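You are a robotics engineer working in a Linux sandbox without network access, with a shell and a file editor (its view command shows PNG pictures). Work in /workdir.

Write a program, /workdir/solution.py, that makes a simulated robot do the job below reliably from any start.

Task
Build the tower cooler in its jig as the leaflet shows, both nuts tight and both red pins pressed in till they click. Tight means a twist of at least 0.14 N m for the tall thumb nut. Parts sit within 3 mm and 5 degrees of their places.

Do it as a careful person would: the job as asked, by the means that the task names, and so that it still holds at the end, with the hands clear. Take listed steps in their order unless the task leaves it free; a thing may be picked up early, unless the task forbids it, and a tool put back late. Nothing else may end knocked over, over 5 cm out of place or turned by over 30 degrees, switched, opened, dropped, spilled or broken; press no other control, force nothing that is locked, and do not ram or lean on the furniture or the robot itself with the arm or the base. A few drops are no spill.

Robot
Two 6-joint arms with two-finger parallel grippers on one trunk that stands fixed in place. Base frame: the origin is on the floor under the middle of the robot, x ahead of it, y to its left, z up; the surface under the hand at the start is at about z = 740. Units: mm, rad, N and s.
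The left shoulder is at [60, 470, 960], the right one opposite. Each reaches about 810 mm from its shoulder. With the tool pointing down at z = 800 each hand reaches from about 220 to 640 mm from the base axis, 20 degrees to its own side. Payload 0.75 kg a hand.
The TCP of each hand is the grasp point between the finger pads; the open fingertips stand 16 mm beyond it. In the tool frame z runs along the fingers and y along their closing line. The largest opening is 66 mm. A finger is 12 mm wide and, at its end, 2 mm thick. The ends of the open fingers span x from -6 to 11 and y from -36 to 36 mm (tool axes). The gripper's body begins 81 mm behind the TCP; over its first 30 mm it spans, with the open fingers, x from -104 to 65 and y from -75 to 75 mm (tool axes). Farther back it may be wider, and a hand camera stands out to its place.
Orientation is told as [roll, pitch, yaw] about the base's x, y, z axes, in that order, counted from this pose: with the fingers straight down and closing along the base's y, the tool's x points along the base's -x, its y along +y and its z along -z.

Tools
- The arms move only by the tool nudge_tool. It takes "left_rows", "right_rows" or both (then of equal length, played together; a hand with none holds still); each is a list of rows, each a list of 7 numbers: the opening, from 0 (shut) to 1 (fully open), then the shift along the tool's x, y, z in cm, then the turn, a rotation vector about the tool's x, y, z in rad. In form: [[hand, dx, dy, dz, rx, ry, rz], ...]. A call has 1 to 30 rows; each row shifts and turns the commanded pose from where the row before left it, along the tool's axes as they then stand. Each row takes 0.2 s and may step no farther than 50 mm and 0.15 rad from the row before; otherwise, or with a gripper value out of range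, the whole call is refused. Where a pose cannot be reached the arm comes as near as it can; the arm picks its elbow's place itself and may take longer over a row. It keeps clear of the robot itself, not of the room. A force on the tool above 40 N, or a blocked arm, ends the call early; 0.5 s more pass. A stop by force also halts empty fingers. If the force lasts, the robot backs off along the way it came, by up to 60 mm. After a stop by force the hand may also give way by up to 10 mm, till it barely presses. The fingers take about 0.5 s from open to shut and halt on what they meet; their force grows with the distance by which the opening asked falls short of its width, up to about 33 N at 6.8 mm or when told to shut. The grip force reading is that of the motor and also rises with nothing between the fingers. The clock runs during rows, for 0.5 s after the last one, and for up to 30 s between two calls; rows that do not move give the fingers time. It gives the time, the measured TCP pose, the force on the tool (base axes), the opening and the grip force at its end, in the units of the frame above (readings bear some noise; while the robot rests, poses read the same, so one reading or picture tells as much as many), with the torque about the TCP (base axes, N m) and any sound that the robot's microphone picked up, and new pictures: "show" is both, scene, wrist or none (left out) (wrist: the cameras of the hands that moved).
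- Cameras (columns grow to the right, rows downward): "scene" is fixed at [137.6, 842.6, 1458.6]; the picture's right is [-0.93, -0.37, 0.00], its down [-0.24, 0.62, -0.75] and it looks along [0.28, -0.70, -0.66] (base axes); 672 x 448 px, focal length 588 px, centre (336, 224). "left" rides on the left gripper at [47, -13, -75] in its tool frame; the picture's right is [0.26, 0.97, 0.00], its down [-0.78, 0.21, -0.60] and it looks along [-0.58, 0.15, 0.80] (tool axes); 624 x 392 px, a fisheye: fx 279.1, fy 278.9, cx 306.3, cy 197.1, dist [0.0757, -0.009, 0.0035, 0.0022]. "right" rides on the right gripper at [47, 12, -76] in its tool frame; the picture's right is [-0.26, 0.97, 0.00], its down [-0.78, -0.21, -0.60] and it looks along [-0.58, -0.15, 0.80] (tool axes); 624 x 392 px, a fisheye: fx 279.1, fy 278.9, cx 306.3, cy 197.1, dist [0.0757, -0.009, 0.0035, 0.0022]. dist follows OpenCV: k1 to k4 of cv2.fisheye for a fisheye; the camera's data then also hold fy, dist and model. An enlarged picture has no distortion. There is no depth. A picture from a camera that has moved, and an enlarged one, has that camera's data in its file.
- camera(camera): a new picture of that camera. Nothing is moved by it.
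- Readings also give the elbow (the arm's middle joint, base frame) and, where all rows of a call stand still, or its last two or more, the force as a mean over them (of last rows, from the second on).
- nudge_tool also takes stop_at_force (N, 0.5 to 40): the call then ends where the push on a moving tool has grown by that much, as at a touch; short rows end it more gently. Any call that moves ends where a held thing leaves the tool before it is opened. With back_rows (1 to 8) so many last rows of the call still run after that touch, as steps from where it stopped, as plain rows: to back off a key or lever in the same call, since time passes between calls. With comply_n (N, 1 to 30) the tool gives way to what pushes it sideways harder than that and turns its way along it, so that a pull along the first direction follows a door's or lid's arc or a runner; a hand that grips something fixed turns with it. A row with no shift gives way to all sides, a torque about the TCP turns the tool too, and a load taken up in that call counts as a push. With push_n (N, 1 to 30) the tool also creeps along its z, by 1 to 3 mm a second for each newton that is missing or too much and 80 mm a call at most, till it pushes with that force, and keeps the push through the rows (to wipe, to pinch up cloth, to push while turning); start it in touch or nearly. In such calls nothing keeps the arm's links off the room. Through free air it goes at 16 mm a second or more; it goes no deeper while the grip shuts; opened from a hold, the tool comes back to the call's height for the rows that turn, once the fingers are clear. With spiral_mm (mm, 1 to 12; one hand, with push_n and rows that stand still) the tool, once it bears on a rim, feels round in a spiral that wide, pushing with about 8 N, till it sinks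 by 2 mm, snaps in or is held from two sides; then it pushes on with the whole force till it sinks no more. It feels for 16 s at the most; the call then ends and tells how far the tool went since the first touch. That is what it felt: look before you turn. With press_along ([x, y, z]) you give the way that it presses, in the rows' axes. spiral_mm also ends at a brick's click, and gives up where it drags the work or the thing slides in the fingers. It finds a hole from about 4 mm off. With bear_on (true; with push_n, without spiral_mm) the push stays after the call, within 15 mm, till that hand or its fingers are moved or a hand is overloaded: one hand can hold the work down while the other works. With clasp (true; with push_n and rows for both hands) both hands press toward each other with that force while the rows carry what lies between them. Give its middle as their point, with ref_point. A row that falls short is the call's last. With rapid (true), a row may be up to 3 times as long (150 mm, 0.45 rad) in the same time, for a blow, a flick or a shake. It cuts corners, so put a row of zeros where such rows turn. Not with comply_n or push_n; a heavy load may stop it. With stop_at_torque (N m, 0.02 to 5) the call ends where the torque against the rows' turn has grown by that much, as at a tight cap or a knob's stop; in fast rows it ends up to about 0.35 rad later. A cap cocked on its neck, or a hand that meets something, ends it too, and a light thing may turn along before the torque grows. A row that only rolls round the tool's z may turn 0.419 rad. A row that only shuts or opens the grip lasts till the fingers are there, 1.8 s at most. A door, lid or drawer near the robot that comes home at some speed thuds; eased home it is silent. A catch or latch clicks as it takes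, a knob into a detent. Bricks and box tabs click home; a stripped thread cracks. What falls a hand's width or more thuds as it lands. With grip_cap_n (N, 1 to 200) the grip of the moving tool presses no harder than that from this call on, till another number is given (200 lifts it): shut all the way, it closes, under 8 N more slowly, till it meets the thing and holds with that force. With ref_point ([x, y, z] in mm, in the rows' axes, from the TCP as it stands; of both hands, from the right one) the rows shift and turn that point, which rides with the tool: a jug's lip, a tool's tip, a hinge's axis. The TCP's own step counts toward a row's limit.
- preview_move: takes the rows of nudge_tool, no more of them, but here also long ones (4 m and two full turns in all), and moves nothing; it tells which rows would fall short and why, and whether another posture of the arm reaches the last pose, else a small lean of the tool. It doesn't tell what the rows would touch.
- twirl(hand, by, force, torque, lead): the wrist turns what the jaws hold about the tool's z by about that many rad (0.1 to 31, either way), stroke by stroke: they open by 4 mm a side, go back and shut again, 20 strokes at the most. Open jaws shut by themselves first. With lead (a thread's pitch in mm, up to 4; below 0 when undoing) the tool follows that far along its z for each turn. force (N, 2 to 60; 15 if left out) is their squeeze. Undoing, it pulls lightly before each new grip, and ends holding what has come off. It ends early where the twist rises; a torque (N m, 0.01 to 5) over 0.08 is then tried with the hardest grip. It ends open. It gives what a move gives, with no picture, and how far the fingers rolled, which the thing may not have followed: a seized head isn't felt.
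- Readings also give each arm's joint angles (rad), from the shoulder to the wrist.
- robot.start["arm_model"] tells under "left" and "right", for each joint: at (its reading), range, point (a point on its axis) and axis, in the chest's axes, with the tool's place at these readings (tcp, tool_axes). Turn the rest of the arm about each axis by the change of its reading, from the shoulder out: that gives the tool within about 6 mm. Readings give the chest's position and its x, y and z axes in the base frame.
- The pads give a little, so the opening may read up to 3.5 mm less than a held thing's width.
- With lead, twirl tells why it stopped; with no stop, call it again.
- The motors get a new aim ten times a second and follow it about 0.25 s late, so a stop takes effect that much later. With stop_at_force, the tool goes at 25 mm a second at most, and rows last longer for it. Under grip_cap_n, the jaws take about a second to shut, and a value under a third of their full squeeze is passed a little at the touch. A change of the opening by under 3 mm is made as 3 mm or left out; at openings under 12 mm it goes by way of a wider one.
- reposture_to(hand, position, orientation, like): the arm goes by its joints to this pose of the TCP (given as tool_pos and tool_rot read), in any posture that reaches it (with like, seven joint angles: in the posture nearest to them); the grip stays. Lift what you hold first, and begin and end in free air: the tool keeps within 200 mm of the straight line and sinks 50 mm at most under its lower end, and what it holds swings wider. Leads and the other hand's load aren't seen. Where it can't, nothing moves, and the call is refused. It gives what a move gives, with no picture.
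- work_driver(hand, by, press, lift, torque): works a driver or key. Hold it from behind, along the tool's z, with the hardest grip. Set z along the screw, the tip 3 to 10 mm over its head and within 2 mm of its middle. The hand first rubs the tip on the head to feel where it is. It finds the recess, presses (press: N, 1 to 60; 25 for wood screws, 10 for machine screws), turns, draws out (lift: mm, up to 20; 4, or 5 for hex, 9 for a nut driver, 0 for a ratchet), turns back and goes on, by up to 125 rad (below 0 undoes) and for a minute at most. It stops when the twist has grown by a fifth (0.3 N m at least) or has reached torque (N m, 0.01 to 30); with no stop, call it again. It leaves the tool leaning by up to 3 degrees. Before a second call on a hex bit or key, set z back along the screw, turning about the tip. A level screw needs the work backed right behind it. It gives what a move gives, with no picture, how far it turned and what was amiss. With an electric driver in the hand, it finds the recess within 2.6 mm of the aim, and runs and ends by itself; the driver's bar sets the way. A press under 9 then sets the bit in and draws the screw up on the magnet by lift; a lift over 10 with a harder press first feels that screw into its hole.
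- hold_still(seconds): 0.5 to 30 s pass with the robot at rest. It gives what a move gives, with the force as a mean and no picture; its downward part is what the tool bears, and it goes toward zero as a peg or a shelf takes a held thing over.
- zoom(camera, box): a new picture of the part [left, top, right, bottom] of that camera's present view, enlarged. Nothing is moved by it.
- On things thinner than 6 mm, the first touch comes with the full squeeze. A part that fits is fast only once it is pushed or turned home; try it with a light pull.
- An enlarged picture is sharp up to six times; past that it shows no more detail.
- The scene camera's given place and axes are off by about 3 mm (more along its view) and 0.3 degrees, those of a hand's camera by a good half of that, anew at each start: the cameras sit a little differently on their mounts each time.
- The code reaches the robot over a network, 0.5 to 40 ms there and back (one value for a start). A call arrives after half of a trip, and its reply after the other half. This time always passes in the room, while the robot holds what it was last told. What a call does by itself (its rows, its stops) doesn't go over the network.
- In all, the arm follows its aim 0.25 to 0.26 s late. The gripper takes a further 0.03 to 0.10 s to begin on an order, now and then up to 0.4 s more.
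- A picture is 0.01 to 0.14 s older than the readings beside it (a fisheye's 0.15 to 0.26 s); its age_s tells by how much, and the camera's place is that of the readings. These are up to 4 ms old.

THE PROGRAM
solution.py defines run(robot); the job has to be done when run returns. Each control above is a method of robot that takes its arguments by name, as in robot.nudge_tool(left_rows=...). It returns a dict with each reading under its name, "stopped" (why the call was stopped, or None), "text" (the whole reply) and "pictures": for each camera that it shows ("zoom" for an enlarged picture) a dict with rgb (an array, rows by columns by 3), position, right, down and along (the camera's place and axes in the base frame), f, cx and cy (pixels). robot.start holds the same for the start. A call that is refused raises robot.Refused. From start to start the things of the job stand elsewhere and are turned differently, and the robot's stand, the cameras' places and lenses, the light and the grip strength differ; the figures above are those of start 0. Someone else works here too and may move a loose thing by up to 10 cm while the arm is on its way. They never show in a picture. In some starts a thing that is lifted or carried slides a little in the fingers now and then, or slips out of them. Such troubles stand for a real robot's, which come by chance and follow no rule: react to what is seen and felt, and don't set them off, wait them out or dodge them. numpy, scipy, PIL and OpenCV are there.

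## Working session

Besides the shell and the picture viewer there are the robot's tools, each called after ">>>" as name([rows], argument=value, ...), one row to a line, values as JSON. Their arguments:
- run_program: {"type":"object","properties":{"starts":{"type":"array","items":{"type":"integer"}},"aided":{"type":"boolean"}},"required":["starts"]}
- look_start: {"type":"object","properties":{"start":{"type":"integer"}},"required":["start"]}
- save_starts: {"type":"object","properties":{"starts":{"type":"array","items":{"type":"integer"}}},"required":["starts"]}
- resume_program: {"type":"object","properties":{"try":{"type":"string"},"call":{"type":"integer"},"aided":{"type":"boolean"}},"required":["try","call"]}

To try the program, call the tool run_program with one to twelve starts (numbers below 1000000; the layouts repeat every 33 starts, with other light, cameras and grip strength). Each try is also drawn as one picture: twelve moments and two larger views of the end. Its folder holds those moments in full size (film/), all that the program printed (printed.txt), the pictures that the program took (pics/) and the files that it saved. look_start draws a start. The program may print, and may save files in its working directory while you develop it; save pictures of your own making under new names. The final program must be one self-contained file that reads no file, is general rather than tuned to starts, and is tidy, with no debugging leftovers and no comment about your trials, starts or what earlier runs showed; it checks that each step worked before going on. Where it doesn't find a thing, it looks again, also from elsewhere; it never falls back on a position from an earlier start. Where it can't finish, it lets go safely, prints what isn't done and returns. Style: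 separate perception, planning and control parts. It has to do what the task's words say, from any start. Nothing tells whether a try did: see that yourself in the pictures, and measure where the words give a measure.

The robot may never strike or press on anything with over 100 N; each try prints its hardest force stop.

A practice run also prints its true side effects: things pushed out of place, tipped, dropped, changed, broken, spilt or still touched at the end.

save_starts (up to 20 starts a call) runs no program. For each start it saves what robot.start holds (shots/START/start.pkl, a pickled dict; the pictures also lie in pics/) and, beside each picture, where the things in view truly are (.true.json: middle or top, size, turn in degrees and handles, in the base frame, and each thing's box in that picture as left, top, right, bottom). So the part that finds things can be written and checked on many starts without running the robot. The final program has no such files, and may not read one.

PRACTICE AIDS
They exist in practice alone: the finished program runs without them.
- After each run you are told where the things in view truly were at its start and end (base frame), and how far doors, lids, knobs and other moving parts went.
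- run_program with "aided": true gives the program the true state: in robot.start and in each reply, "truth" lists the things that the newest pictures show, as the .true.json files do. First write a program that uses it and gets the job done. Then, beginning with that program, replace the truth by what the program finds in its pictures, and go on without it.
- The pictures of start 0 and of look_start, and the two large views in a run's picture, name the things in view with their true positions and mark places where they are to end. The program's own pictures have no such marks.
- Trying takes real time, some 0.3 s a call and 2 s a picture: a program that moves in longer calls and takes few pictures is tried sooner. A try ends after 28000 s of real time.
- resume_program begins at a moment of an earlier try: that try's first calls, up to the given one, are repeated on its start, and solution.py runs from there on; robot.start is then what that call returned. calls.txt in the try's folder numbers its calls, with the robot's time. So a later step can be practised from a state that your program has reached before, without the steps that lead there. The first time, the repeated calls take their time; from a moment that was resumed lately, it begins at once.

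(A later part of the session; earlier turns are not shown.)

```bash
cd /workdir; cat src/f_plan.py
```

```text
# =====================================================================================
# Planning: room, viewpoints, routes and grips
# =====================================================================================

class Mishap(Exception):
    """A step went otherwise than planned; it may work when tried again."""


ROLLS = np.array([pose(rot_z(a)) for a in rad(np.arange(0, 360, 5))])
TRUNK = Shape().box((0, 181), 600, (TABLE, 845)).box((0, 140), (380, 560), (845, 960)).box((0, 140), (-560, -380), (845, 960)).done(50)
HAND_CLOUD = palm_shape().add(FINGERS[0], shift(y=FULL_OPENING / 2)).add(FINGERS[1], shift(y=-FULL_OPENING / 2)).done(16).cloud


def lean_of(T):
    return np.arccos(np.clip(-T[..., 2, 2], -1, 1))


class Room:
    """The space that the things leave free as they stand now, above the given floor."""

    def __init__(self, world, apart=(), floor=TABLE, spare=2.0, more=()):
        self.clouds = [carry(thing.where(), thing.shape.cloud) for thing in world.things
                       if thing not in apart and not isinstance(thing.parent, Hand)] + list(more)
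        self.lows, self.highs = (np.reshape([limit(cloud, 0) for cloud in self.clouds], (-1, 3)) for limit in (np.min, np.max))
        self.floor, self.spare = floor, spare

    def distance(self, shape, W, limit, floor_spare=0.0):
        corners = carry(W, shape.corners)
        low, high = corners.min(0), corners.max(0)
        least = min(limit, low[2] - self.floor + floor_spare)
        for index in np.flatnonzero((self.lows < high + limit).all(1) & (self.highs > low - limit).all(1)):
            cloud = self.clouds[index]
            cloud = cloud[((cloud > low - limit) & (cloud < high + limit)).all(1)]
            if len(cloud) and least > -3:
                least = min(least, shape.distance(carry(inv(W), cloud), max(least, 0.1)))
        return least

    def clearance(self, chain, q, opening, limit=8.0, load=None):
        """The room round the arm; the farther a link is from the fingers, the more it needs."""
        forearm, T, _, _ = chain.links(q)
        bodies = [(shape, T @ U, 0.0, 3.0) for shape, U in fingers_at(opening)]
        bodies += [(PALM, T, self.spare, 0.0), (FOREARM, forearm, 10.0, 0.0)]
        limit = TRUNK.distance(carry(chain.pose(q - chain.offset.value), HAND_CLOUD), limit + 2) - 2
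        if load is not None:
            bodies.append((load.shape, T @ load.T, 0.0, 0.0))
            limit = TRUNK.distance(carry(T @ load.T, load.shape.corners), limit)
        for shape, W, spare, floor_spare in bodies:
            limit = min(limit, self.distance(shape, W, limit + spare, floor_spare) - spare)
            if limit < -2:
                break
        return limit


def viewpoint(room, hand, point, distance, unlike=()):
    """Joint angles at which the camera looks down on the point, otherwise than from the given tool poses."""
    chain, eye, slant = hand.chain, hand.mount.T[:3, 3], rad(14)
    back = np.arctan2(*(chain.shoulder - point)[1::-1])
    ways = [(0.0, 0.0)] + list(itertools.product(rad([14, 27, 40, 52]), back + rad([0, 45, -45, 100, -100, 180])))
    turns = np.array([rot_z(side) @ rot_y(tilt) @ rot_z(roll) @ POINTING_DOWN @ rot_y(slant)
                      for tilt, side in ways for roll in rad(np.arange(0, 360, 24))])
    poses = np.array([pose(R, point - R @ (eye + distance * rot_y(-slant)[:, 2])) for R in turns])
    angles, rays = chain.joints(poses), turns @ rot_y(-slant)[:, 2]
    cost = chain.strain(poses) + (np.arccos(np.clip(-rays[:, 2], -1, 1)) / 0.4) ** 2
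    cost += 0.4 * np.abs(angles - hand.joints()).max(1)
    for T in unlike:
        cost += 3 * np.exp(np.einsum("ijk,jk->i", turns, T[:3, :3]) - 3)
        cost += 2 * np.exp(-(np.linalg.norm(rays - T[:3, :3] @ rot_y(-slant)[:, 2], axis=1) / 0.25) ** 2)
    for index in np.argsort(cost)[:60]:
        if np.isfinite(cost[index]) and room.clearance(chain, angles[index], FULL_OPENING, 25) > 20:
            return angles[index]
    return None


def between(chain, a, b, pitch=12.0):
    """Joint angles from a to b, b included, in small steps of the tool."""
    travel = norm(chain.pose(a)[:3, 3] - chain.pose(b)[:3, 3]) + 150 * np.abs(b - a).max()
    return list(np.linspace(a, b, int(travel / pitch) + 2)[1:])


def straight(chain, A, B, pitch=5.0):
    """Joint angles along the tool's straight line from A to B, B included."""
    change = gap(A, B)
    count = int((norm(change[:3]) + 150 * norm(change[3:])) / pitch) + 1
    return list(chain.joints(np.array([A @ step(change * t) for t in np.arange(1, count + 1) / count]), 602))


def route(room, hand, start, end, opening):
    """The lowest way between two postures that keeps clear of everything."""
    chain = hand.chain
    A, B = chain.pose(start), chain.pose(end)
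    if norm(A[:3, 3] - B[:3, 3]) < 1 and np.abs(start - end).max() < 0.01:
        return [end]
    roomy = 14.0
    ends = [room.clearance(chain, q, opening, roomy, hand.load) for q in (start, end)]

    def free(path, widening):
        tools = np.array([chain.pose(q)[:3, 3] for q in [start] + path])
        run = np.cumsum(np.linalg.norm(np.diff(tools, axis=0), axis=1) + 60 * np.abs(np.diff([start] + path, axis=0)).max(1))
        need = np.minimum(roomy, np.minimum(ends[0] + widening * run, ends[1] + widening * (run[-1] - run)) - 1.5)
        need = np.maximum(need, min(*ends, 3.5) - 1.5)
        order = np.argsort(np.arange(len(path)) * 0.618 % 1)
        return all(room.clearance(chain, path[i], opening, max(need[i], 0) + 0.5, hand.load) >= need[i] for i in order)

    def rise(T, level, backwards):
        way = -T[:3, 2] if backwards else UP
        return shift(*(way * max(level - T[2, 3], 0) / max(way[2], 0.5))) @ T

    lowest = min(A[2, 3], B[2, 3])
    levels = lowest + np.array([0, 25, 55, 90, 130, 175, 230, 300])
    for widening, level, backwards in itertools.product((0.08, 0.02, -0.03), levels, (False, True)):
        up, down = (straight(chain, T, rise(T, level, backwards), 10) for T in (A, B))
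        path = up + between(chain, up[-1], down[-1]) + down[-2::-1] + [end]
        if free(path, widening):
            return path
    raise Mishap(f"no free way for the {hand.name} hand")


class Holds:
    """What it costs one hand to hold a kind of part at each of some poses, by each of its grips.

    The tool has to get to the given heights over the pose and `back` behind it. Reach is
    weighed at once; room is checked only for the holds that come into question."""

    def __init__(self, room, hand, kind, poses, heights, back, gap_mm, lean_weight, grips=None):
        self.room, self.hand, self.heights, self.back, self.gap = room, hand, heights, back, gap_mm
        self.grips = kind.grips if grips is None else grips
        self.parts = np.array(poses)[:, None] @ kind.twins
        self.tools = self.parts[:, None] @ np.array([grip.T for grip in self.grips])[:, None]
        lean = lean_of(self.tools)
        self.cost = np.where(lean < rad(80), lean_weight * lean ** 2, np.inf)
        for cost, tools in zip(self.cost, self.tools):
            able = np.isfinite(cost)
            cost[able] += np.max([hand.chain.strain(T) for T in self.stations(tools[able])], axis=0)
        for T in hand.shunned:
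            near = np.linalg.norm(self.tools[..., :3, 3] - T[:3, 3], axis=-1) < 70
            self.cost += 6 * near * np.exp(4 * (np.einsum("...jk,jk", self.tools[..., :3, :3], T[:3, :3]) - 3))
        self.checked = np.zeros(self.cost.shape, bool)

    def stations(self, T):
        return [shift(z=h) @ T for h in self.heights] + ([T @ shift(z=-self.back)] if self.back else [])

    def best(self):
        """The least cost for each pose and grip."""
        return self.cost.min(2)

    def cheapest(self, extra=0.0):
        """The index of the best hold, with an extra cost for each pose; None if there is none."""
        while True:
            costs = self.best() + np.reshape(extra, (-1, 1))
            place, grip = np.unravel_index(costs.argmin(), costs.shape)
            if not np.isfinite(costs.min()):
                return None
            if self.confirm(place, grip):
                return self.choice(place, grip)

    def choice(self, place, grip):
        return place, grip, int(self.cost[place, grip].argmin())

    def confirm(self, place, grip):
        """Whether the best twin's cost already counts its room; if not, it does from now on."""
        index, chain = self.choice(place, grip), self.hand.chain
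        if self.checked[index]:
            return True
        room, width = 5.0, self.grips[grip].width
        tool, wide = self.tools[index], min(width + 2 * self.gap, FULL_OPENING)
        on_the_way = [(tool @ shift(z=-back), wide) for back in np.arange(14, self.back, 14)]
        for T, opening in [*itertools.product(self.stations(tool), (wide, width - 2)), *on_the_way]:
            room = min(room, self.room.clearance(chain, chain.joints(T), opening, room)) if room > 0.8 else room
        self.cost[index] += ((5 - room) / 2.5) ** 2 if room > 0.8 else np.inf
        self.checked[index] = True
        return False


class Transfer:
    """One hand's move of a part from one of the `take` poses to one of the `put` poses, in one grip."""

    def __init__(self, take, put):
        self.take, self.put, self.hand = take, put, take.hand
        self.liking = np.array([grip.cost for grip in take.grips])

    def costs(self):
        """The cost for each pair of poses and each grip."""
        return self.take.best()[:, None] + self.put.best()[None] + self.liking

    def confirm(self, source, target, grip):
        return self.take.confirm(source, grip) and self.put.confirm(target, grip)

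    def plan(self, source, target, grip, cost):
        index, part, chosen = self.take.choice(source, grip), self.take.parts[source, 0], self.take.grips[grip]
        return Move(self.hand, Grip(inv(part) @ self.take.tools[index], chosen.width, chosen.cost), self.put.parts[target, 0], cost)


class Move:
    """Which hand takes a part in which grip, and where it puts it."""

    def __init__(self, hand, grip, target, cost):
        self.hand, self.grip, self.target, self.cost = hand, grip, target, cost


def cheapest(*stages):
    """The first move of the best chain, or None. A stage holds each hand's transfer, and ends where the next begins."""
    while True:
        costs, onward = [np.array([transfer.costs() for transfer in stage]) for stage in stages], [np.zeros(1)]
        for cost in costs[::-1]:
            onward.insert(0, (cost.min((0, 3)) + onward[0]).min(1))
        if not np.isfinite(onward[0][0]):
            return None
        source, chain = 0, []
        for stage, cost, rest in zip(stages, costs, onward[1:]):
            total = cost[:, source] + rest[:, None]
            which, target, grip = np.unravel_index(total.argmin(), total.shape)
            chain.append((stage[which], source, target, grip))
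            source = target
        if all(transfer.confirm(*index) for transfer, *index in chain):
            return chain[0][0].plan(*chain[0][1:], float(onward[0][0]))


class Planner:
    """Chooses how to get a part to its seat."""

    BACK_OFF, PICK_GAP, RELEASE_GAP = 55.0, 5.0, 3.0

    def __init__(self, world, table):
        self.world, self.table = world, table

    def taking(self, room, hand, kind, poses, lift=30.0):
        return Holds(room, hand, kind, poses, (0, lift), self.BACK_OFF, self.PICK_GAP, 2.0)

    def seating(self, room, hand, seat, target, grips=None):
        heights = seat.short, (seat.short + seat.entry) / 2, seat.entry + 25
        return Holds(room, hand, seat.kind, [target], heights, 0, self.RELEASE_GAP, 4.0, grips)

    def laying(self, room, hand, kind, poses, grips=None):
        return Holds(room, hand, kind, poses, (0, 30), 0, self.PICK_GAP, 2.0, grips)

    def free_spots(self, room, kind, near):
        """Yield points on the table that may have room for the kind, the nearest and roomiest first."""
        table, taken = self.table, np.ones(self.table.SIZE, np.uint8)
        for cloud in room.clouds:
            taken[table.cells(cloud)] = 0
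        free = cv2.distanceTransform(cv2.erode(taken, np.ones((3, 3))), cv2.DIST_L2, 5) * table.CELL + table.CELL
        free = np.minimum(free, table.inland - 10)
        cost = np.linalg.norm(table.points[..., :2] - near[:2], axis=2) + 3 * np.maximum(kind.shape.radius + 30 - free, 0)
        cost[free < kind.shape.radius / 2 + 12] = np.inf
        while np.isfinite(cost.min()):
            spot = table.points[np.unravel_index(cost.argmin(), cost.shape)]
            cost[np.linalg.norm(table.points - spot, axis=2) < 45] = np.inf
            yield spot

    def resting_poses(self, room, thing, near):
        """Where the thing could wait: a pipe in the rack, other parts at free spots, turned every way."""
        kind, poses = thing.kind, []
        if kind is PIPE:
            slots = [self.world.all(RACK)[0].T @ shift(x, 0, 4.5) for x in RACK_PLACES]
            others = [pipe.where()[:3, 3] for pipe in self.world.all(PIPE) if pipe is not thing]
            return [W for W in slots if all(norm(other - W[:3, 3]) > 15 for other in others)]
        rests = kind.rests[:2 if kind is NUT or thing.where()[2, 2] < -0.7 else 1]
        rests = rests + [UPRIGHT] * (kind is PIN and isinstance(thing.parent, Hand))
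        for spot, rest in ((spot, rest) for spot in self.free_spots(room, kind, near) for rest in rests):
            middle = carry(rest, kind.shape.middle) * (1, 1, 0)
            yaws = rad(np.arange(0, 360 / (len(kind.twins) if rest[2, 2] > 0.99 else 1), 22.5))
            turned = [pose(rot_z(yaw), spot - rot_z(yaw) @ middle) @ rest for yaw in yaws]
            poses += [W for W in turned if room.distance(kind.shape, W, 9, 20) > 8 and self.table.carries(carry(W, kind.shape.corners))]
            if len(poses) > 80:
                break
        return poses

    def rescue(self, thing, seat, earlier):
        """If the thing can be taken now, but not once the earlier seats are filled, a move to where it can be."""
        world = self.world
        tower = [carry(world.all(JIG)[0].T @ other.home, other.kind.shape.cloud) for other in earlier]
        later = Room(world, [other for other in world.things if other.kind in PARTS], more=tower)
        if any(self.taking(later, hand, thing.kind, [thing.where()]).cheapest() for hand in world.hands):
            return None
        return self.moves(thing, seat, tower)[1]()

    def huddle(self, thing, shove):
        """The thing and, with `shove`, the loose parts that lie against it, which the fingers may push aside."""
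        cloud = carry(thing.where(), thing.shape.cloud)
        return [thing] + [other for other in self.world.things if shove and other.parent is None and other.kind in PARTS
                          and other.shape.distance(carry(inv(other.T), cloud), 12) < 12]

    def drag(self, thing, shove):
        """For a thing that no grip reaches: a hand, its pose with the fingertips on the thing, and a shift along the table."""
        world, W, apart = self.world, thing.where(), self.huddle(thing, shove)
        room, best = Room(world, apart, floor=TABLE - 5), (np.inf, None)
        for hand in world.hands:
            home = np.arctan2(*(hand.chain.shoulder - thing.middle())[1::-1])
            pulls = []
            for way in home + rad(np.arange(-90, 91, 15)):
                ray = (rot_z(way)[:, 0] * length for length in range(10, 161, 10))
                pulls += list(itertools.takewhile(lambda pull: room.distance(thing.shape, shift(*pull) @ W, 4) > 2, ray))[2:]
            if not pulls:
                continue
            holds = self.taking(Room(world, apart), hand, thing.kind, [shift(*pull) @ W for pull in pulls])
            effort = np.linalg.norm(pulls, axis=1) / 30
            left = 20 + np.linalg.norm(thing.middle() + pulls - hand.chain.shoulder, axis=1) / 10
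            hold = holds.cheapest(effort)
            for cost, pull in [(holds.cost[hold], pulls[hold[0]])] if hold else [(left.min(), pulls[left.argmin()])]:
                T = best_poke(Room(world, apart), hand, thing.top_spots(), (30 * UP, 0 * UP, pull / 2, pull), 52)[1]
                if T is not None and cost < best[0]:
                    best = cost, (hand, T, pull)
        return best[1]

    def moves(self, thing, seat, tower=(), shove=False):
        """The best direct move of the thing to its seat, and a function for the best first move of a relay.

        `tower` holds the clouds of what will have been built between the relay's two moves."""
        world, kind = self.world, thing.kind
        room, later = Room(world, [thing]), Room(world, [thing], more=tower)
        about = Room(world, self.huddle(thing, shove))
        takes = [self.taking(about, hand, kind, [thing.where()], 45.0 if thing.parent else 30.0) for hand in world.hands]
        seats = [self.seating(later, hand, seat, world.all(JIG)[0].T @ seat.T) for hand in world.hands]

        def by_relay():
            reaching = [take.hand for take in takes if np.isfinite(take.cost).any()]
            near = np.array([310.0, 0]) if len(reaching) != 1 else np.array([310.0, -40.0 * reaching[0].chain.side])
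            poses = self.resting_poses(room, thing, near)
            if not poses:
                return None
            lays = [self.laying(room, hand, kind, poses) for hand in world.hands]
            retakes = [self.taking(later, hand, kind, poses) for hand in world.hands]
            first, second, last = (list(map(Transfer, *ends)) for ends in ((takes, lays), (retakes, lays), (retakes, seats)))
            return cheapest(first, last) or cheapest(first, second, last)

        return cheapest(list(map(Transfer, takes, seats))), by_relay

    def choose(self, things, seat, shove=False):
        """One of the things, its next move (None if no grip reaches it), and whether that leads straight to the seat."""
        options = [(thing, *self.moves(thing, seat, shove=shove)) for thing in things]
        options.sort(key=lambda option: option[1].cost if option[1] else np.inf)
        first, direct, _ = options[0]
        if direct is None or direct.cost > 9:
            for thing, _, by_relay in options:
                move = by_relay()
                if move and (direct is None or move.cost + 3 < direct.cost):
                    return thing, move, False
        return (first, direct, True) if direct or shove else self.choose(things, seat, True)


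def rolls_about(room, chain, axis, need):
    """The longest run of free tool poses that roll about the axis with the closing line nearly level."""
    tools = axis @ ROLLS
    angles, best = chain.joints(tools), []
    able = np.isfinite(chain.strain(tools)) & (np.abs(tools[:, 2, 1]) < np.sin(rad(10)))
    free = [ok and room.clearance(chain, q, NUT_HEAD + 5, 4) > need for ok, q in zip(able, angles)]
    for first in np.flatnonzero(free):
        run, after = [first], (first + 1) % len(ROLLS)
        while len(run) < 34 and free[after] and (angles[after, 5] - angles[run[-1], 5]) * chain.side > 0:
            run, after = run + [after], (after + 1) % len(ROLLS)
        best = max(best, run, key=len)
    return tools[best]


def best_stroke(world, nut, foot):
    """The hand and the tool's poses for a long roll that turns the nut, with as little lean as reach allows.

    A deep grip well within reach is tried first, then ever tighter ones."""
    room, best = Room(world, [nut], spare=-1.5), (0.0, None, None)
    for height, reach, need, enough in ((25.5, 580, 2, 11), (29.5, 587, 2, 4), (29.5, 587, 1, 3), (30, 593, 1, 3), (31, 597, -0.5, 0)):
        for hand, side in itertools.product(world.hands, rad(np.arange(0, 360, 6))):
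            axes = np.array([pose(rot_z(side) @ rot_y(lean) @ POINTING_DOWN, foot + height * UP) for lean in rad(np.arange(40))])
            axes = axes @ shift(z=4 - FINGER_TIP)
            within = np.flatnonzero(hand.chain.span(axes) < reach)
            if len(within) and (within[0] or not side):
                tools = rolls_about(room, hand.chain, axes[within[0]], need)
                merit = min(len(tools) - 1, 24) * (1 - 1.5 * lean_of(axes[within[0]]) ** 2 - 0.003 * within[0])
                if merit > best[0]:
                    best = merit, hand, tools
        if best[0] > enough:
            break
    debug("stroke", height, reach, need, best[0])
    return best[1:]


def best_poke(room, hand, points, shifts, most_lean):
    """The cost and the tool's pose with which the shut fingertips best bear on one of the points, with room for the shifts."""
    ways = itertools.product(rad(np.arange(0, most_lean + 1, 4)), rad(np.arange(0, 360, 15)), rad(np.arange(0, 360, 45)))
    turns = np.array([pose(rot_z(side) @ rot_y(lean) @ POINTING_DOWN @ rot_z(roll)) for lean, side, roll in ways])
    turns[:, :3, 3] = (np.abs(turns[:, 2, :2]) @ (5.3, 2))[:, None] * UP - FINGER_TIP * turns[:, :3, 2]
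    tools = np.concatenate([shift(*point) @ turns for point in points])
    cost = 6 * lean_of(tools) ** 2 + np.max([hand.chain.strain(shift(*by) @ tools) for by in shifts], axis=0)
    for index in np.argsort(cost)[:min(600, np.isfinite(cost).sum())]:
        if all(room.clearance(hand.chain, hand.chain.joints(shift(*by) @ tools[index]), 0, 4) > 3 for by in shifts[::-1]):
            return cost[index], tools[index]
    return np.inf, None
```

```bash
cd /workdir; cat src/g_arm.py src/h_scout.py
```

```text
# =====================================================================================
# Control: moving one arm and taking its pictures
# =====================================================================================

class Arm:
    """Drives one hand by rows.

    A soft joint trails its command by an amount that hangs on the way it last moved, its
    `heading`. That amount is added to every command; `trim` learns what the model lacks."""

    STIFFNESS = np.array([100.0, 550, 450, 25, 70, 25])
    LEARNING = np.array([0.55, 0.35, 0.45, 0.5, 0.45, 0.5])

    def __init__(self, robot, world, hand):
        self.robot, self.world, self.hand, self.chain, self.name = robot, world, hand, hand.chain, hand.name
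        self.opening, self.reply = FULL_OPENING, robot.start
        self.goal = self.turning_point = self.command = hand.reading
        self.heading, self.trim = np.ones(6), np.zeros((2, 6))
        self.parked, self.gripped, self.clicks = False, None, 0

    def take(self, reply):
        self.reply = reply
        self.clicks += any(sound in str(reply.get("heard")) for sound in ("snap", "click"))
        for hand in self.world.hands:
            hand.read(reply)
        self.world.moved(self.hand, self.hand.reading)
        return reply

    def holds(self):
        """Whether the shut fingers still stand as far apart as when they gripped."""
        return self.opening == 0 and self.gripped is not None and self.hand.width > max(self.gripped - 2.5, 1.5)

    def band(self, reading):
        """How far the command has to lead each joint to move it back, and to move it ahead."""
        _, T, axes, points = self.chain.links(reading)
        weight = 1.6 + (points[2] - points[1] + T[:3, 3] - points[3]) @ np.cross(axes[1], UP) / 208
        return rad([[-0.12, -weight, -0.6, -0.1, -0.2, -0.15], [0.12, -0.12 * weight, -0.1, 0.1, 0.12, 0.15]]) + self.trim

    def trailing(self, reading):
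        back, ahead = self.band(reading)
        return np.where(self.heading > 0, ahead, back)

    def command_for(self, reading):
        """The command that brings the joints on from the last goal to these readings."""
        travel = (reading - self.turning_point) * self.heading
        self.heading = np.where(travel < -rad(0.06), -self.heading, self.heading)
        self.turning_point = np.where((travel > 0) | (travel < -rad(0.06)), reading, self.turning_point)
        self.trim *= np.exp(-np.abs(reading - self.goal) * (3, 0.7, 1.5, 3, 3, 3))
        self.goal = reading
        return reading + self.trailing(reading)

    def reposture(self, reading):
        """Go by the joints to these readings; that also makes the commanded pose known again."""
        command = self.command_for(reading)
        T = self.chain.pose(command)
        turn = Rotation.from_matrix(T[:3, :3] @ POINTING_DOWN).as_euler("xyz")
        self.take(self.robot.reposture_to(hand=self.name, position=T[:3, 3].tolist(), orientation=turn.tolist(),
                                          like=np.insert(command, 2, 0).tolist()))
        self.command = command

    def rows_to(self, commands):
        """Rows through the commands, split where a step would be too long."""
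        rows, aim = [], self.chain.pose(self.command)
        for self.command in commands:
            start, end = aim, self.chain.pose(self.command)
            change = gap(start, end)
            longest = 0.148 if np.abs(change[:5]).max() > 1e-9 else 0.4
            parts = int(max(norm(change[:3]) / 49, norm(change[3:]) / longest)) + 1
            for part in range(1, parts + 1):
                row, aim = gap(aim, start @ step(change * part / parts)), start @ step(change * part / parts)
                rows.append([self.opening / FULL_OPENING, *(row[:3] / 10).tolist(), *row[3:].tolist()])
        return rows

    def play(self, rows, **options):
        """Play the rows. A stop that the options do not ask for, a pose out of reach or a lost load is a mishap."""
        load = self.hand.load if self.holds() else None
        for first in range(0, len(rows), 30):
            reply = self.take(self.robot.nudge_tool(**{self.name + "_rows": rows[first:first + 30]}, **options))
            debug_arm(self)
            stop = reply["stopped"] or ("out of reach" if "out of reach" in reply["text"] else "")
            if stop or "push_n" in options:
                self.trim[:] = 0
                self.reposture(self.hand.reading)
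            if load and (not self.holds() or "left the tool" in stop):
                self.gripped = None
                raise Mishap(f"the {load.kind} slipped out of the {self.name} hand")
            if stop and not ("stop_at_torque" in options and ("torque" in stop or "left the tool" in stop)):
                raise Mishap(f"the {self.name} arm was stopped: {stop}")
        return reply

    def send(self, commands):
        return self.play(self.rows_to(commands))

    def follow(self, path, speed=200.0, rest=0):
        """Move along true joint angles at this speed (mm/s), more slowly near both ends."""
        self.parked = False
        path = np.array([self.goal] + [q - self.hand.error() for q in path])
        tools = [self.chain.pose(q) for q in path]
        steps = [gap(A, B) for A, B in zip(tools, tools[1:])]
        run = np.r_[0, np.cumsum([max(norm(s[:3]), 300 * norm(s[3:])) + 1e-6 for s in steps])]
        pace = np.minimum(0.2 * speed, 14 + 0.6 * np.minimum(run, run[-1] - run))
        time = np.r_[0, np.cumsum(np.diff(run) * 2 / (pace[1:] + pace[:-1]))]
        marks = np.linspace(0, time[-1], int(time[-1] + 0.8) + 1 + (time[-1] < 0.2))[1:]
        commands = [self.command_for(np.array([np.interp(mark, time, joint) for joint in path.T])) for mark in marks]
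        return self.send(commands + commands[-1:] * rest)

    def planned(self):
        """The true joint angles that the arm was last sent to."""
        return self.goal + self.hand.error()

    def line(self, T, speed=100.0, rest=0):
        return self.follow(straight(self.chain, self.chain.pose(self.planned()), T), speed, rest)

    def travel(self, room, q, rest=1):
        opening = self.hand.width if self.hand.load else max(self.opening, self.hand.width)
        return self.follow(route(room, self.hand, self.planned(), q, opening), 200.0, rest)

    def force(self):
        return np.array(self.reply[self.name + "_force"])

    def ease(self, T, learn=True):
        """One short step to T, making up for part of what the last one fell short by; gives the upward force."""
        if learn:
            self.trim[(self.heading > 0).astype(int), np.arange(6)] += self.LEARNING * (self.goal - self.hand.reading)
        self.send([self.command_for(self.chain.joints(T) - self.hand.error())])
        debug("  eased", self.hand.where()[:3, 3] - T[:3, 3], self.force()[2])
        return self.force()[2]

    def press(self, poses, forces):
        """Go through poses that the tool is about at, and push with these forces (base axes)."""
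        commands = []
        for T, force in zip(poses, forces):
            self.goal = self.turning_point = self.chain.joints(T) - self.hand.error()
            torques = self.chain.slopes(self.goal)[:3].T @ (force @ T[:3, :3]) / 1000
            commands.append(self.goal + self.trailing(self.goal) + torques / self.STIFFNESS)
        return self.send(commands)

    def set_opening(self, opening, rows=1):
        self.opening, self.gripped = float(np.clip(opening, 0, FULL_OPENING)), None
        self.send([self.command] * rows)
        self.gripped = self.hand.width

    def poise(self, T):
        """Tell each joint the middle of its friction at T, where rolling and gripping do not make it creep."""
        self.goal = self.turning_point = self.chain.joints(T) - self.hand.error()
        self.trim[:] = 0
        self.poised, self.drift = self.goal + self.band(self.goal).mean(0), np.zeros(6)

    def centre(self, T):
        """While poised, let the joints with little friction make up for part of the miss; gives that miss."""
        now, light = self.hand.where(), [0, 2, 3, 4]
        miss = carry(inv(now), carry(T, (0, 0, FINGER_TIP))) - (0, 0, FINGER_TIP)
        slopes = (adjoint(shift(z=-FINGER_TIP)) @ self.chain.slopes(self.hand.joints()))[:3, light]
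        self.drift[light] = np.clip(self.drift[light] + 0.4 * np.linalg.pinv(slopes) @ miss, -rad(2), rad(2))
        debug("  centre", miss, np.degrees(self.drift), np.degrees(self.hand.reading - self.command))
        return norm(miss)

    def roll(self, opening, angle, **options):
        """While poised, set the opening and then roll to this angle; gives the reply."""
        aim = self.poised + self.drift + (0, 0, 0, 0, 0, self.chain.side * angle)
        start = np.r_[aim[:5], self.command[5]]
        rows = self.rows_to([start]) if (start != self.command).any() else []
        if opening != self.opening:
            self.opening = opening
            rows += self.rows_to([start])
        self.goal = self.turning_point = np.r_[self.goal[:5], aim[5]]
        parts = int(abs(aim[5] - start[5]) / 0.22) + 1 if options else 1
        return self.play(rows + self.rows_to(np.linspace(start, aim, parts + 1)[1:]), **options)

    def twist(self):
        """The torque against a clockwise roll."""
        return -float(np.array(self.reply[self.name + "_torque"]) @ read_pose(self.reply, self.name)[:3, 2])

    def wipe(self, pull, push):
        """Keep pushing down with this force while the tool is shifted."""
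        start, count = self.hand.where(), int(norm(pull) / 7) + 1
        commands = [self.command_for(self.chain.joints(shift(*(pull * k / count)) @ start) - self.hand.error()) for k in range(count + 1)]
        down = -UP @ self.chain.pose(self.command)[:3, :3]
        self.play(self.rows_to(commands[:1] * 4 + commands), push_n=push, press_along=down.tolist())

    def look(self, point, radius):
        """An enlarged picture of what lies within the radius of the point."""
        hand, lens = self.hand, self.hand.lens
        seen = carry(inv(hand.where() @ hand.mount.T), point)
        depth = max(seen[2], 0.4 * norm(seen))
        half = float(np.clip(radius * norm(seen) / depth ** 2, 0.17, 0.9))
        rays = np.clip(seen[:2] / depth, half - 2, 2 - half) + half * np.array([[-1, 0], [1, 0], [0, -0.3], [0, 0.3]])
        K = np.array([[lens["f"], 0, lens["cx"]], [0, lens["fy"], lens["cy"]], [0, 0, 1.0]])
        uv = cv2.fisheye.distortPoints(rays[None], K, np.array(lens["dist"], float))[0]
        height, width = lens["rgb"].shape[:2]
        top = float(np.clip(uv[2, 1], 0, height - 12))
        box = [max(uv[0, 0], 0.0), top, min(uv[1, 0], width), np.clip(uv[3, 1], top + 12, height)]
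        picture = self.robot.zoom(camera=self.name, box=[float(v) for v in box])["pictures"]["zoom"]
        view = View(picture, None)
        view.hand, view.reading = hand, self.chain.joints(camera_pose(picture) @ inv(hand.given_mount))
        view.screens = [(shape, inv(hand.mount.T) @ T, 2.0) for shape, T in fingers_at(hand.width)]
        hand.reading = view.reading
        self.world.aim_view(view)
        return view


# =====================================================================================
# Control: looking round the table
# =====================================================================================

class Stuck(Exception):
    """The job cannot be finished."""


class Scout:
    """Moves the cameras about, to calibrate them on the jig and to find what is missing."""

    def __init__(self, world, arms):
        self.world, self.arms, self.table, self.charted = world, arms, TableMap(), False
        self.riddles, self.first_looks = [], {hand: [] for hand in world.hands}

    def room(self, apart=()):
        """Until the table is charted, all that may stand on it is kept clear of."""
        return Room(self.world, apart, TABLE if self.charted else TABLE + 125)

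    def park(self, arm):
        side = arm.chain.side
        if not arm.parked:
            arm.opening = FULL_OPENING if arm.hand.width > 40 else arm.opening
            arm.travel(self.room(), arm.chain.joints(pose(rot_z(-side) @ POINTING_DOWN, (260, -470 * side, 1030))), 0)
            arm.parked = True

    def arm_of(self, hand):
        return self.arms[self.world.hands.index(hand)]

    def call(self, hand):
        """The hand's arm, with the other one out of its way."""
        for arm in self.arms:
            if arm.hand is not hand:
                self.park(arm)
        return self.arm_of(hand)

    def visit(self, hand, point, distance, radius, unlike=()):
        """A view of the point from about that far, or None if the hand cannot get one."""
        q = viewpoint(self.room(), hand, point, distance, unlike)
        if q is None:
            return None
        arm = self.call(hand)
        arm.opening = FULL_OPENING
        arm.travel(self.room(), q)
        return arm.look(point, radius)

    def find_jig(self, hand):
        """Get the jig into a view of this hand, whose errors are not known yet."""
        world, side, earlier = self.world, -hand.chain.side, self.first_looks[hand]
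        for x, y in ((450, 0), (420, 60 * side), (480, 200 * side), (400, -120 * side), (500, 0)):
            point = world.all(JIG)[0].middle() if world.all(JIG) else np.array([x, y, TABLE])
            view = self.visit(hand, point, 340 if world.all(JIG) else 430, 170 if world.all(JIG) else 270, earlier)
            if view:
                earlier.append(hand.where())
                finder = Finder(world, view)
                if world.all(JIG) and finder.rejoin(world.all(JIG)[0]):
                    return earlier[-1:]
                if not world.all(JIG):
                    add_missing(world, [finder], [JIG])
                    if world.all(JIG):
                        return earlier[-1:]
        raise Mishap("the jig was not found")

    def calibrate(self, hand):
        """Look at the jig from several sides, which shows the errors of the joints and of the camera's mount."""
        earlier, good = self.find_jig(hand), 0
        jig = self.world.all(JIG)[0]
        for _ in range(7):
            view = self.visit(hand, jig.middle(), 280, 120, earlier)
            if view and good < 3:
                earlier.append(hand.where())
                good += self.world.observe(view, jig, 0.55).score >= 0.55 or Finder(self.world, view).rejoin(jig)
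                debug_view(self.world, view, "calibrate")
            if good == 3:
                return
        self.world.distrust(hand)
        if len(self.world.things) == 1 and hand is self.world.hands[0]:
            self.world.forget(jig)
        raise Mishap(f"the {hand.name} camera could not be calibrated")

    def stations(self, hand):
        """Points on the table from which a hand's half of it is seen."""
        middle, side = self.world.all(JIG)[0].T[:3, 3], -hand.chain.side
        return [middle + (x, side * y, 0) for x, y in ((-110, 130), (130, 130), (130, 400), (-110, 400))]

    def survey(self):
        world, finders = self.world, []
        for arm in self.arms:
            arm.reposture(arm.hand.reading)
        for hand in world.hands:
            self.calibrate(hand)
            views = [self.visit(hand, point, 390, 240) for point in self.stations(hand)]
            finders += [Finder(world, view) for view in views if view]
        self.chart(finders)
        for finder in finders: debug_view(world, finder.view, "survey")
        for kind in (LEAFLET, RACK, BLOCK, *PARTS):
            if not self.seek(kind, kind.count, thorough=kind not in (LEAFLET, BLOCK)) and kind is RACK:
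                raise Stuck("the pipe rack was not found")
        self.charted = True

    def chart(self, finders):
        """Enter in the world what these views show; once work has begun, a part may also have fallen over."""
        world = self.world
        for finder in finders:
            world.aim_view(finder.view)
            self.table.add(finder)
        foot = None if world.all(LEAFLET) else self.table.leaflet()
        if foot is not None:
            world.put(Thing(LEAFLET, foot), foot, on_table(foot, 4, 1))
        add_missing(world, finders, [RACK])
        add_pipes_in_rack(world, finders)
        add_missing(world, finders, [BLOCK, *(kind for kind in PARTS if self.charted or kind is not PIPE)], self.charted)
        sort_plates(world, finders)
        self.riddles = [finder.view.on_level(uv.mean(0), TABLE + 8) for finder in finders
                        for uv, area in finder.blobs(finder.explained()) if area > 150]

    def scan(self, view):
        """Check the loose things that the view shows, drop those that are gone, and add the missing."""
        world, finder = self.world, Finder(self.world, view)
        for thing in [thing for thing in world.things if thing.parent is None and thing.kind in (BLOCK, *PARTS)]:
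            if finder.bareness(thing.shape, thing.T, thing) is not None:
                world.loosen(thing, on_table(thing.T, 2, 2, 0))
                fit = world.observe(view, thing, 0.45)
                if fit.score < 0.45 and (finder.bareness(thing.shape, thing.T, thing) or 0) > 0.45:
                    debug("gone", thing.kind, thing.T[:3, 3])
                    world.forget(thing)
        self.chart([finder])
        debug_view(world, view, "scan")

    def nearest_hand(self, point):
        return min(self.world.hands, key=lambda hand: norm(hand.chain.shoulder - point))

    def seek(self, kind, count, near=None, thorough=True):
        """Look till that many things of the kind are known, near a point first, then everywhere; gives whether they are."""
        world, riddles = self.world, []
        for point in self.riddles:
            if self.table.carries(point) and all(norm(point - other) > 90 for other in riddles):
                riddles.append(point)
        everywhere = [(point, 380, 235) for hand in world.hands for point in self.stations(hand)]
        spots = [(near, 300, 185)] * 2 if near is not None else [(point, 300, 150) for point in riddles[:6]]
        earlier = {}
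        for point, distance, radius in spots + (everywhere * 2 if thorough else everywhere[1::4]):
            if len(world.all(kind)) >= count:
                break
            hand, before = self.nearest_hand(point), earlier.setdefault(tuple(point), [])
            view = self.visit(hand, point, distance, radius, before or [hand.where()])
            if view:
                before.append(hand.where())
                self.scan(view)
        return len(world.all(kind)) >= count

    def find_again(self, thing):
        """Drop what is known of the thing, and look for it from its last place on."""
        if thing in self.world.things:
            self.world.forget(thing)
        self.seek(thing.kind, len(self.world.all(thing.kind)) + 1, thing.middle() * (1, 1, 0) + TABLE * UP)
```

```bash
cd /workdir; cat src/i_handle.py src/j_fasten.py
```

```text
# =====================================================================================
# Control: taking, moving and seating parts
# =====================================================================================

class Misplaced(Mishap):
    """A thing is not where it was thought to be."""

    def __init__(self, thing):
        super().__init__(f"the {thing.kind} is not where it was")
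        self.thing = thing


class Handler:
    def __init__(self, scout, planner, tower):
        self.scout, self.planner, self.tower, self.world, self.jig = scout, planner, tower, scout.world, tower.jig

    def see_closely(self, arm, thing):
        """Measure a thing anew from where the hand is."""
        world, view = self.world, arm.look(thing.middle(), max(thing.shape.radius + 22, 60 * (thing.parent is self.jig)))
        if thing.parent is self.jig:
            self.tower.see(view, thing)
        elif thing.parent:
            world.observe(view, thing.parent)
        before = thing.where()
        kind, fit = thing.kind, world.match(view, thing) if thing.parent else match_lying(world, view, thing)
        if thing.parent is None and kind.round and Finder(world, view).reconsider(thing, fit):
            raise Mishap(f"the {kind} lies otherwise than it seemed")
        if fit.score >= 0.35:
            world.accept(view, thing, fit)
        debug("pick fit", thing.kind, round(fit.score, 2), fit.samples, show(gap(before, thing.where())))
        debug_view(world, view, "pick")
        if fit.score < 0.35 and thing not in self.tower.parts.values():
            raise Misplaced(thing)
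        if kind in PLATES:
            sort_plates(world, [Finder(world, view)])
            if thing.kind is not kind:
                raise Mishap(f"what looked like the {kind} is the {thing.kind}")

    def rise_clear(self, arm, least=20):
        """Go straight up till the hand and its load are free of all things."""
        room, chain, T = Room(self.world, floor=TABLE - 20), arm.chain, arm.chain.pose(arm.planned())
        rise = next((height for height in range(least, 130, 5) if room.clearance(
            chain, chain.joints(shift(z=height) @ T), arm.hand.width, 8, arm.hand.load) > 7), least + 40)
        arm.line(shift(z=rise) @ T, 60)

    def pick(self, arm, thing, grip):
        world, hand, chain = self.world, arm.hand, arm.chain
        room, T = Room(world, [thing]), thing.where() @ grip.T
        before = chain.joints(T @ shift(z=-Planner.BACK_OFF))
        gap_mm = next((g for g in (8, 6.5) if room.clearance(chain, chain.joints(T), grip.width + 2 * g) > 3), Planner.PICK_GAP)
        opening = min(grip.width + 2 * gap_mm, FULL_OPENING)
        wide_view = grip.width < 20 and thing.parent is None and room.clearance(chain, before, FULL_OPENING) > 7
        arm.opening = FULL_OPENING if wide_view else opening
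        arm.travel(Room(world), before)
        self.see_closely(arm, thing)
        T, arm.opening = thing.where() @ grip.T, opening
        hand.shunned.append(T)
        arm.line(T @ shift(z=-28))
        free = min(arm.ease(T @ shift(z=-20)), 4)
        for back in (12, 5, 0, 0, 0, 0):
            if arm.ease(T @ shift(z=-back)) > free + 4.5 or not back and norm((hand.where() - T)[:2, 3]) < 1.5:
                break
        if gap(T, hand.where())[2] < -7:
            arm.line(T @ shift(z=-Planner.BACK_OFF))
            raise Mishap(f"the hand met something on its way to the {thing.kind}")
        hand.shunned.pop()
        slid = gap(T, hand.where()) * (1, 0, 1, 0, 1, 0)
        arm.set_opening(0)
        debug("gripped", hand.width, arm.reply[arm.name + "_grasp_force"], show(gap(T, hand.where())))
        if not -min(5, grip.width / 3) < hand.width - grip.width < 3:
            arm.set_opening(max(opening, hand.width + 8))
            arm.line(T @ shift(z=-Planner.BACK_OFF))
            raise Misplaced(thing)
        thing.T = inv(grip.T @ step(slid))
        world.put(thing, thing.T, play_in_grip(thing, (1.5, 0.8, 1.5), (1.5, 3, 2)), hand)
        self.rise_clear(arm)

    def hold_for(self, holds):
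        """The best of the part's poses for the grip that it is held in, or None."""
        index = holds.cheapest()
        return index and holds.parts[index[0], index[2]]

    def release(self, arm):
        arm.set_opening(arm.hand.width + 2 * Planner.RELEASE_GAP + 2)

    def lay_down(self, arm, thing, poses):
        """Put the held part on the table or into the rack, at the best of these poses."""
        world, hand = self.world, arm.hand
        see_load(world, arm.look(thing.middle(), thing.shape.radius + 20), thing)
        W = self.hold_for(self.planner.laying(Room(world), hand, thing.kind, poses, [Grip(inv(thing.T), hand.width, 0)]))
        if W is None:
            raise Mishap(f"the {thing.kind} cannot be put down as it is held")
        arm.travel(Room(world), arm.chain.joints(shift(z=45 if thing.kind is PIPE else 25) @ W @ inv(thing.T)), 1)
        rack = world.all(RACK)[0]
        slot = inv(rack.T) @ W
        if thing.kind is PIPE:
            world.observe(arm.look(rack.middle(), 90), rack)
            W = rack.T @ slot
        T = W @ inv(thing.T)
        free = [arm.ease(shift(z=height) @ T) for height in ((40, 35, 28, 21, 14) if thing.kind is PIPE else (15,))][0]
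        for height in (7, 1, -3, -6):
            if arm.ease(shift(z=height) @ T, height > 0) > free + 2:
                break
        W = shift(*(thing.where() - W)[:2, 3]) @ W
        self.release(arm)
        world.put(thing, *((slot, 4 * PIPE_IN_SLOT, rack) if thing.kind is PIPE else (W, on_table(W, 2, 3))))
        arm.line(shift(z=30) @ hand.where(), 80, rest=1)

    def touch(self, hand, thing, T):
        """Bring the shut fingertips down on the thing; T is the tool's pose as the thing is thought to lie."""
        arm, on_thing = self.scout.call(hand), inv(thing.where()) @ T
        arm.opening = 30.0
        arm.travel(Room(self.world), arm.chain.joints(shift(z=30) @ T))
        self.see_closely(arm, thing)
        T, arm.opening = pose(T[:3, :3], (thing.where() @ on_thing)[:3, 3]), 0.0
        free = np.median([arm.ease(shift(z=height) @ T, height < 14) for height in (20, 14, 9, 5)])
        for height in (2, -1, -4, -7):
            if arm.ease(shift(z=height) @ T, height > 0) > free + 2.5:
                break
        return arm, T

    def drag(self, thing):
        """Draw a thing that no grip reaches nearer, with the fingertips on its top."""
        plan = self.planner.drag(thing, False) or self.planner.drag(thing, True)
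        if plan is None:
            raise Stuck(f"the {thing.kind} is out of reach")
        hand, T, pull = plan
        debug("DRAG", thing.kind, thing.middle(), hand.name, pull, np.degrees(lean_of(T)))
        arm, _ = self.touch(hand, thing, T)
        start = hand.where()
        arm.wipe(pull, 4)
        debug("wiped", (hand.where() - start)[:3, 3], arm.force())
        self.world.put(thing, shift(*(hand.where() - start)[:2, 3]) @ thing.T, on_table(thing.T, 5, 10))
        arm.line(shift(z=35) @ hand.where(), 60)
        self.scout.find_again(thing)

    def poke(self, seat, pushes):
        """Push the seat's part down with the shut fingertips, harder each time, till it clicks."""
        thing, room = self.tower.parts[seat], Room(self.world, [self.tower.parts[seat]])
        pokes = [(*best_poke(room, hand, thing.top_spots()[:1], (30 * UP, -4 * UP), 36), hand) for hand in self.world.hands]
        _, T, hand = min(pokes, key=lambda poke: poke[0] + 0.3 * self.scout.arm_of(poke[2]).parked)
        if T is None:
            raise Mishap(f"the {thing.kind} cannot be pushed down")
        debug("poke", hand.name, np.degrees(lean_of(T)))
        arm, T = self.touch(hand, thing, T)
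        for push in pushes:
            if not arm.clicks:
                T[2, 3] = hand.where()[2, 3]
                arm.press([T] * 3, [-push * UP] * 3)
                debug("pushed", push, hand.where()[:3, 3] - thing.top_spots()[0], arm.force(), arm.clicks)
        arm.line(shift(z=35) @ T, 60)
        arm.set_opening(30)

    def line_up(self, arm, thing, seat):
        """Bring the held part over its seat and measure both; gives the twin of the seat's pose that it faces."""
        world, hand, chain = self.world, arm.hand, arm.chain
        W = self.hold_for(self.planner.seating(Room(world), hand, seat, self.jig.T @ seat.T, [Grip(inv(thing.T), hand.width, 0)]))
        if W is None:
            raise Mishap(f"the {thing.kind} cannot be seated as it is held")
        target = inv(self.jig.T) @ W
        T = self.jig.T @ shift(seat.aside, 0, seat.entry + 28) @ target @ inv(thing.T)
        if thing.kind in PLATES:
            beside = shift(*(-40 * unit(T[:3, 0] * (1, 1, 0)))) @ T
            T = beside if np.isfinite(chain.strain(beside)) else T
        arm.travel(Room(world), chain.joints(T))
        self.measure(arm, thing, seat)
        return target

    def measure(self, arm, thing, seat):
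        """Measure the held part and the tower in one picture; gives how far the seat's mouth is off its place."""
        seat_middle = carry(self.jig.T @ seat.T, (0, 0, seat.entry / 2))
        view = arm.look((thing.middle() + seat_middle) / 2, max(thing.shape.radius + 15, 60))
        see_load(self.world, view, thing)
        self.tower.see(view)
        bias = self.tower.bias(view, seat)
        debug_view(self.world, view, "over")
        return bias

    def insert(self, arm, thing, seat, target, wider):
        """Lower the held part into its seat till it meets something or may be let go; gives whether it is in."""
        def tool(height, x=0.0, y=0.0, yaw=0.0):
            return self.jig.T @ shift(x, y, height) @ target @ pose(rot_z(yaw)) @ inv(thing.T)

        def offset():
            found = (inv(self.jig.T) @ thing.where() - target)[:3, 3]
            debug("  at", found, np.degrees(gap(self.jig.T @ target, thing.where())[3:]), arm.force(), arm.hand.width)
            return found

        def rub(height, size, push):
            turn = np.linspace(0, 4 * np.pi, 13)
            ways = np.c_[np.cos(turn), np.sin(turn), rad(0.5) * np.sin(1.5 * turn)] * size * np.abs(np.sin(turn / 4))[:, None] ** 0.5
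            arm.press([tool(height, *way) for way in ways], [np.r_[0.2 * way[:2], -push] for way in ways])
            debug("rubbed", size)

        chain, room = arm.chain, Room(self.world)
        lowest = next((h for h in np.arange(0, seat.short, 2.0)
                       if room.clearance(chain, chain.joints(tool(h)), arm.hand.width + 8, 3) > 1.5), seat.short)
        arm.line(tool(seat.entry + 23), 80)
        free = [arm.ease(tool(seat.entry + 17)), arm.ease(tool(seat.entry + 12))]
        target = shift(*self.measure(arm, thing, seat)) @ target
        free.append(arm.ease(tool(seat.entry + 8)))
        for aim in seat.entry + np.array([5, 4, 3.2, 2.4, 1.6]):
            free.append(arm.ease(tool(aim)))
            now = offset()
            if norm(now[:2]) < 0.9 or now[2] < seat.entry + 1.2:
                break
        now, free, rubs, push = now[2], np.median(free), 0, 0.0
        while aim > -9 and now > lowest + (2.2 if push > 2.5 else 1 if lowest else -5):
            aim -= min(4.5 if now > seat.entry - 6 or now < 16 else 8, max(now - lowest, 3))
            push = arm.ease(tool(aim), push < 1.5) - free
            now = before = offset()[2]
            if push > 3 and now > lowest + 2.2 or now - aim > 12:
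                if rubs < 2:
                    rubs += 1
                    rub(now, 1 + rubs + wider, 2 + rubs)
                    now, push = offset()[2], arm.force()[2] - free
                    aim = now - max(push, 1.5)
                if now > before - 1 and rubs == 2:
                    break
        if not -3.5 < now - lowest < min(3.5, 0.55 * seat.entry):
            return False
        if thing.kind.round:
            self.measure(arm, thing, seat)
        return norm(offset()[:2]) < 4.5

    def seat_part(self, arm, thing, seat):
        target = self.line_up(arm, thing, seat)
        for wider in (0, 0.5, 1):
            if self.insert(arm, thing, seat, target, wider):
                self.release(arm)
                self.tower.enter(seat, thing, target)
                arm.line(shift(z=35) @ arm.hand.where(), 80, rest=1)
                return
            arm.line(self.jig.T @ shift(z=seat.entry + 30) @ target @ inv(thing.T), 60)
        arm.hand.shunned.append(self.jig.T @ target @ inv(thing.T))
        raise Mishap(f"the {thing.kind} would not go into its seat")

    def inspect(self, seat, height=0.0):
        """Whether the seat's part is this high over its home; in doubt, it is looked at from elsewhere too."""
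        tower, scout, thing = self.tower, self.scout, self.tower.parts[seat]
        arm, other = sorted(scout.arms, key=lambda arm: arm.parked)
        middle, radius, earlier = thing.middle(), max(thing.shape.radius + 20, 70), [arm.hand.where()]
        seen = carry(inv(arm.hand.where() @ arm.hand.mount.T), middle)
        if norm(seen) < min(260, 1.6 * seen[2]) and tower.locate(arm.look(middle, radius), seat, height) and tower.sits(seat, height):
            return True
        for hand in (arm.hand, arm.hand, other.hand, other.hand):
            view = scout.visit(hand, middle, 200, radius + 20, earlier)
            earlier.append(hand.where())
            if view and tower.locate(view, seat, height):
                return tower.sits(seat, height)
        raise Misplaced(tower.parts.pop(seat))


# =====================================================================================
# Control: turning the nuts and pressing the pins
# =====================================================================================

BEARING, FREE_RUNNING = 0.15, 0.07


def is_tight(twists):
    """Whether two sweeps have shown the 0.14 N m asked for and the wrist's friction; at first more is tried for."""
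    return len(twists) > 1 and sorted(twists)[-2] >= max(0.17, 0.24 - 0.006 * len(twists))


def wring(arm, T, span):
    """Turn the nut at T: by long strokes till it bears, then by sweeps of a few degrees, in which
    the pads do not creep and the twist (N m) can be read. Gives whether it became tight."""
    def squeeze_and_roll(opening, angle, **options):
        stopped = arm.roll(opening, angle, **options)["stopped"]
        debug("wrung", round(turned / 6.283, 2), round(np.degrees(angle)), round(arm.twist(), 3), arm.hand.width, arm.reply[arm.name + "_grasp_force"], arm.force(), bool(stopped))
        if arm.hand.width < NUT_HEAD - 9:
            arm.roll(wide, 0.0)
            raise Mishap("the fingers have missed the nut")
        return BEARING if stopped else arm.twist()

    wide, turned, twists, doubt = NUT_HEAD + 6, 0.0, [], 0
    arm.poise(T)
    for dry in range(8):
        arm.roll(wide, (-1) ** dry * min(span / 2, rad(20)))
        if arm.centre(T) < 1.5 and dry > 1:
            break
    while not is_tight(twists) and turned < 11 * 2 * np.pi and len(twists) < 40:
        start = rad((-12, 0, -6)[len(twists) % 3]) if doubt else -span / 2
        arm.roll(wide, start)
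        arm.centre(T @ shift(z=1.5 * (len(twists) > 12)))
        if doubt:
            twists.append(max(squeeze_and_roll(0.0, start + angle) for angle in rad([4, 8, 12])))
            doubt = 2 if twists[-1] > FREE_RUNNING else doubt - 1
        else:
            twist = squeeze_and_roll(NUT_HEAD - 4.5 if turned < 2 * np.pi else 0.0, span / 2, stop_at_torque=BEARING)
            turned, doubt = turned + span, int(twist > 0.1 or arm.hand.width < NUT_HEAD - 3 or turned > 7.5 * 2 * np.pi)
    arm.roll(wide, 0.0)
    debug("twists", np.round(twists, 2))
    return is_tight(twists)


def screw_down(handler, seat):
    """Tighten the nut that stands on its stud."""
    world, jig, nut = handler.world, handler.jig, handler.tower.parts[seat]
    hand, tools = best_stroke(world, nut, (jig.T @ seat.home)[:3, 3])
    if hand is None:
        raise Stuck("there is no room to turn a nut")
    span = rad(5) * (len(tools) - 1)
    middle, arm = inv(jig.T) @ tools[0] @ pose(rot_z(span / 2)), handler.scout.call(hand)
    debug("screw", hand.name, np.degrees(span), np.degrees(lean_of(middle)))
    arm.opening = NUT_HEAD + 6
    arm.travel(Room(world), arm.chain.joints(jig.T @ middle @ shift(z=-38)))
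    handler.see_closely(arm, nut)
    middle = shift(*np.clip((nut.T - nut.home)[:2, 3], -1, 1)) @ middle
    for back in (26, 18, 11, 6, 2, 0):
        arm.ease(jig.T @ middle @ shift(z=-back), back < 18)
    tight = wring(arm, jig.T @ middle, min(span, rad(120)))
    arm.line(hand.where() @ shift(z=-35), 60)
    arm.line(shift(z=10) @ hand.where(), 60, rest=1)
    if not tight:
        raise Mishap("the nut has not become tight")


def press_home(handler, seat):
    """Press the pin that stands in its hole till it clicks."""
    if not any(arm.clicks for arm in handler.scout.arms):
        handler.poke(seat, (8, 14, 20, 25, 29, 33))
    if not any(arm.clicks for arm in handler.scout.arms):
        raise Mishap("the pin has not clicked")
```

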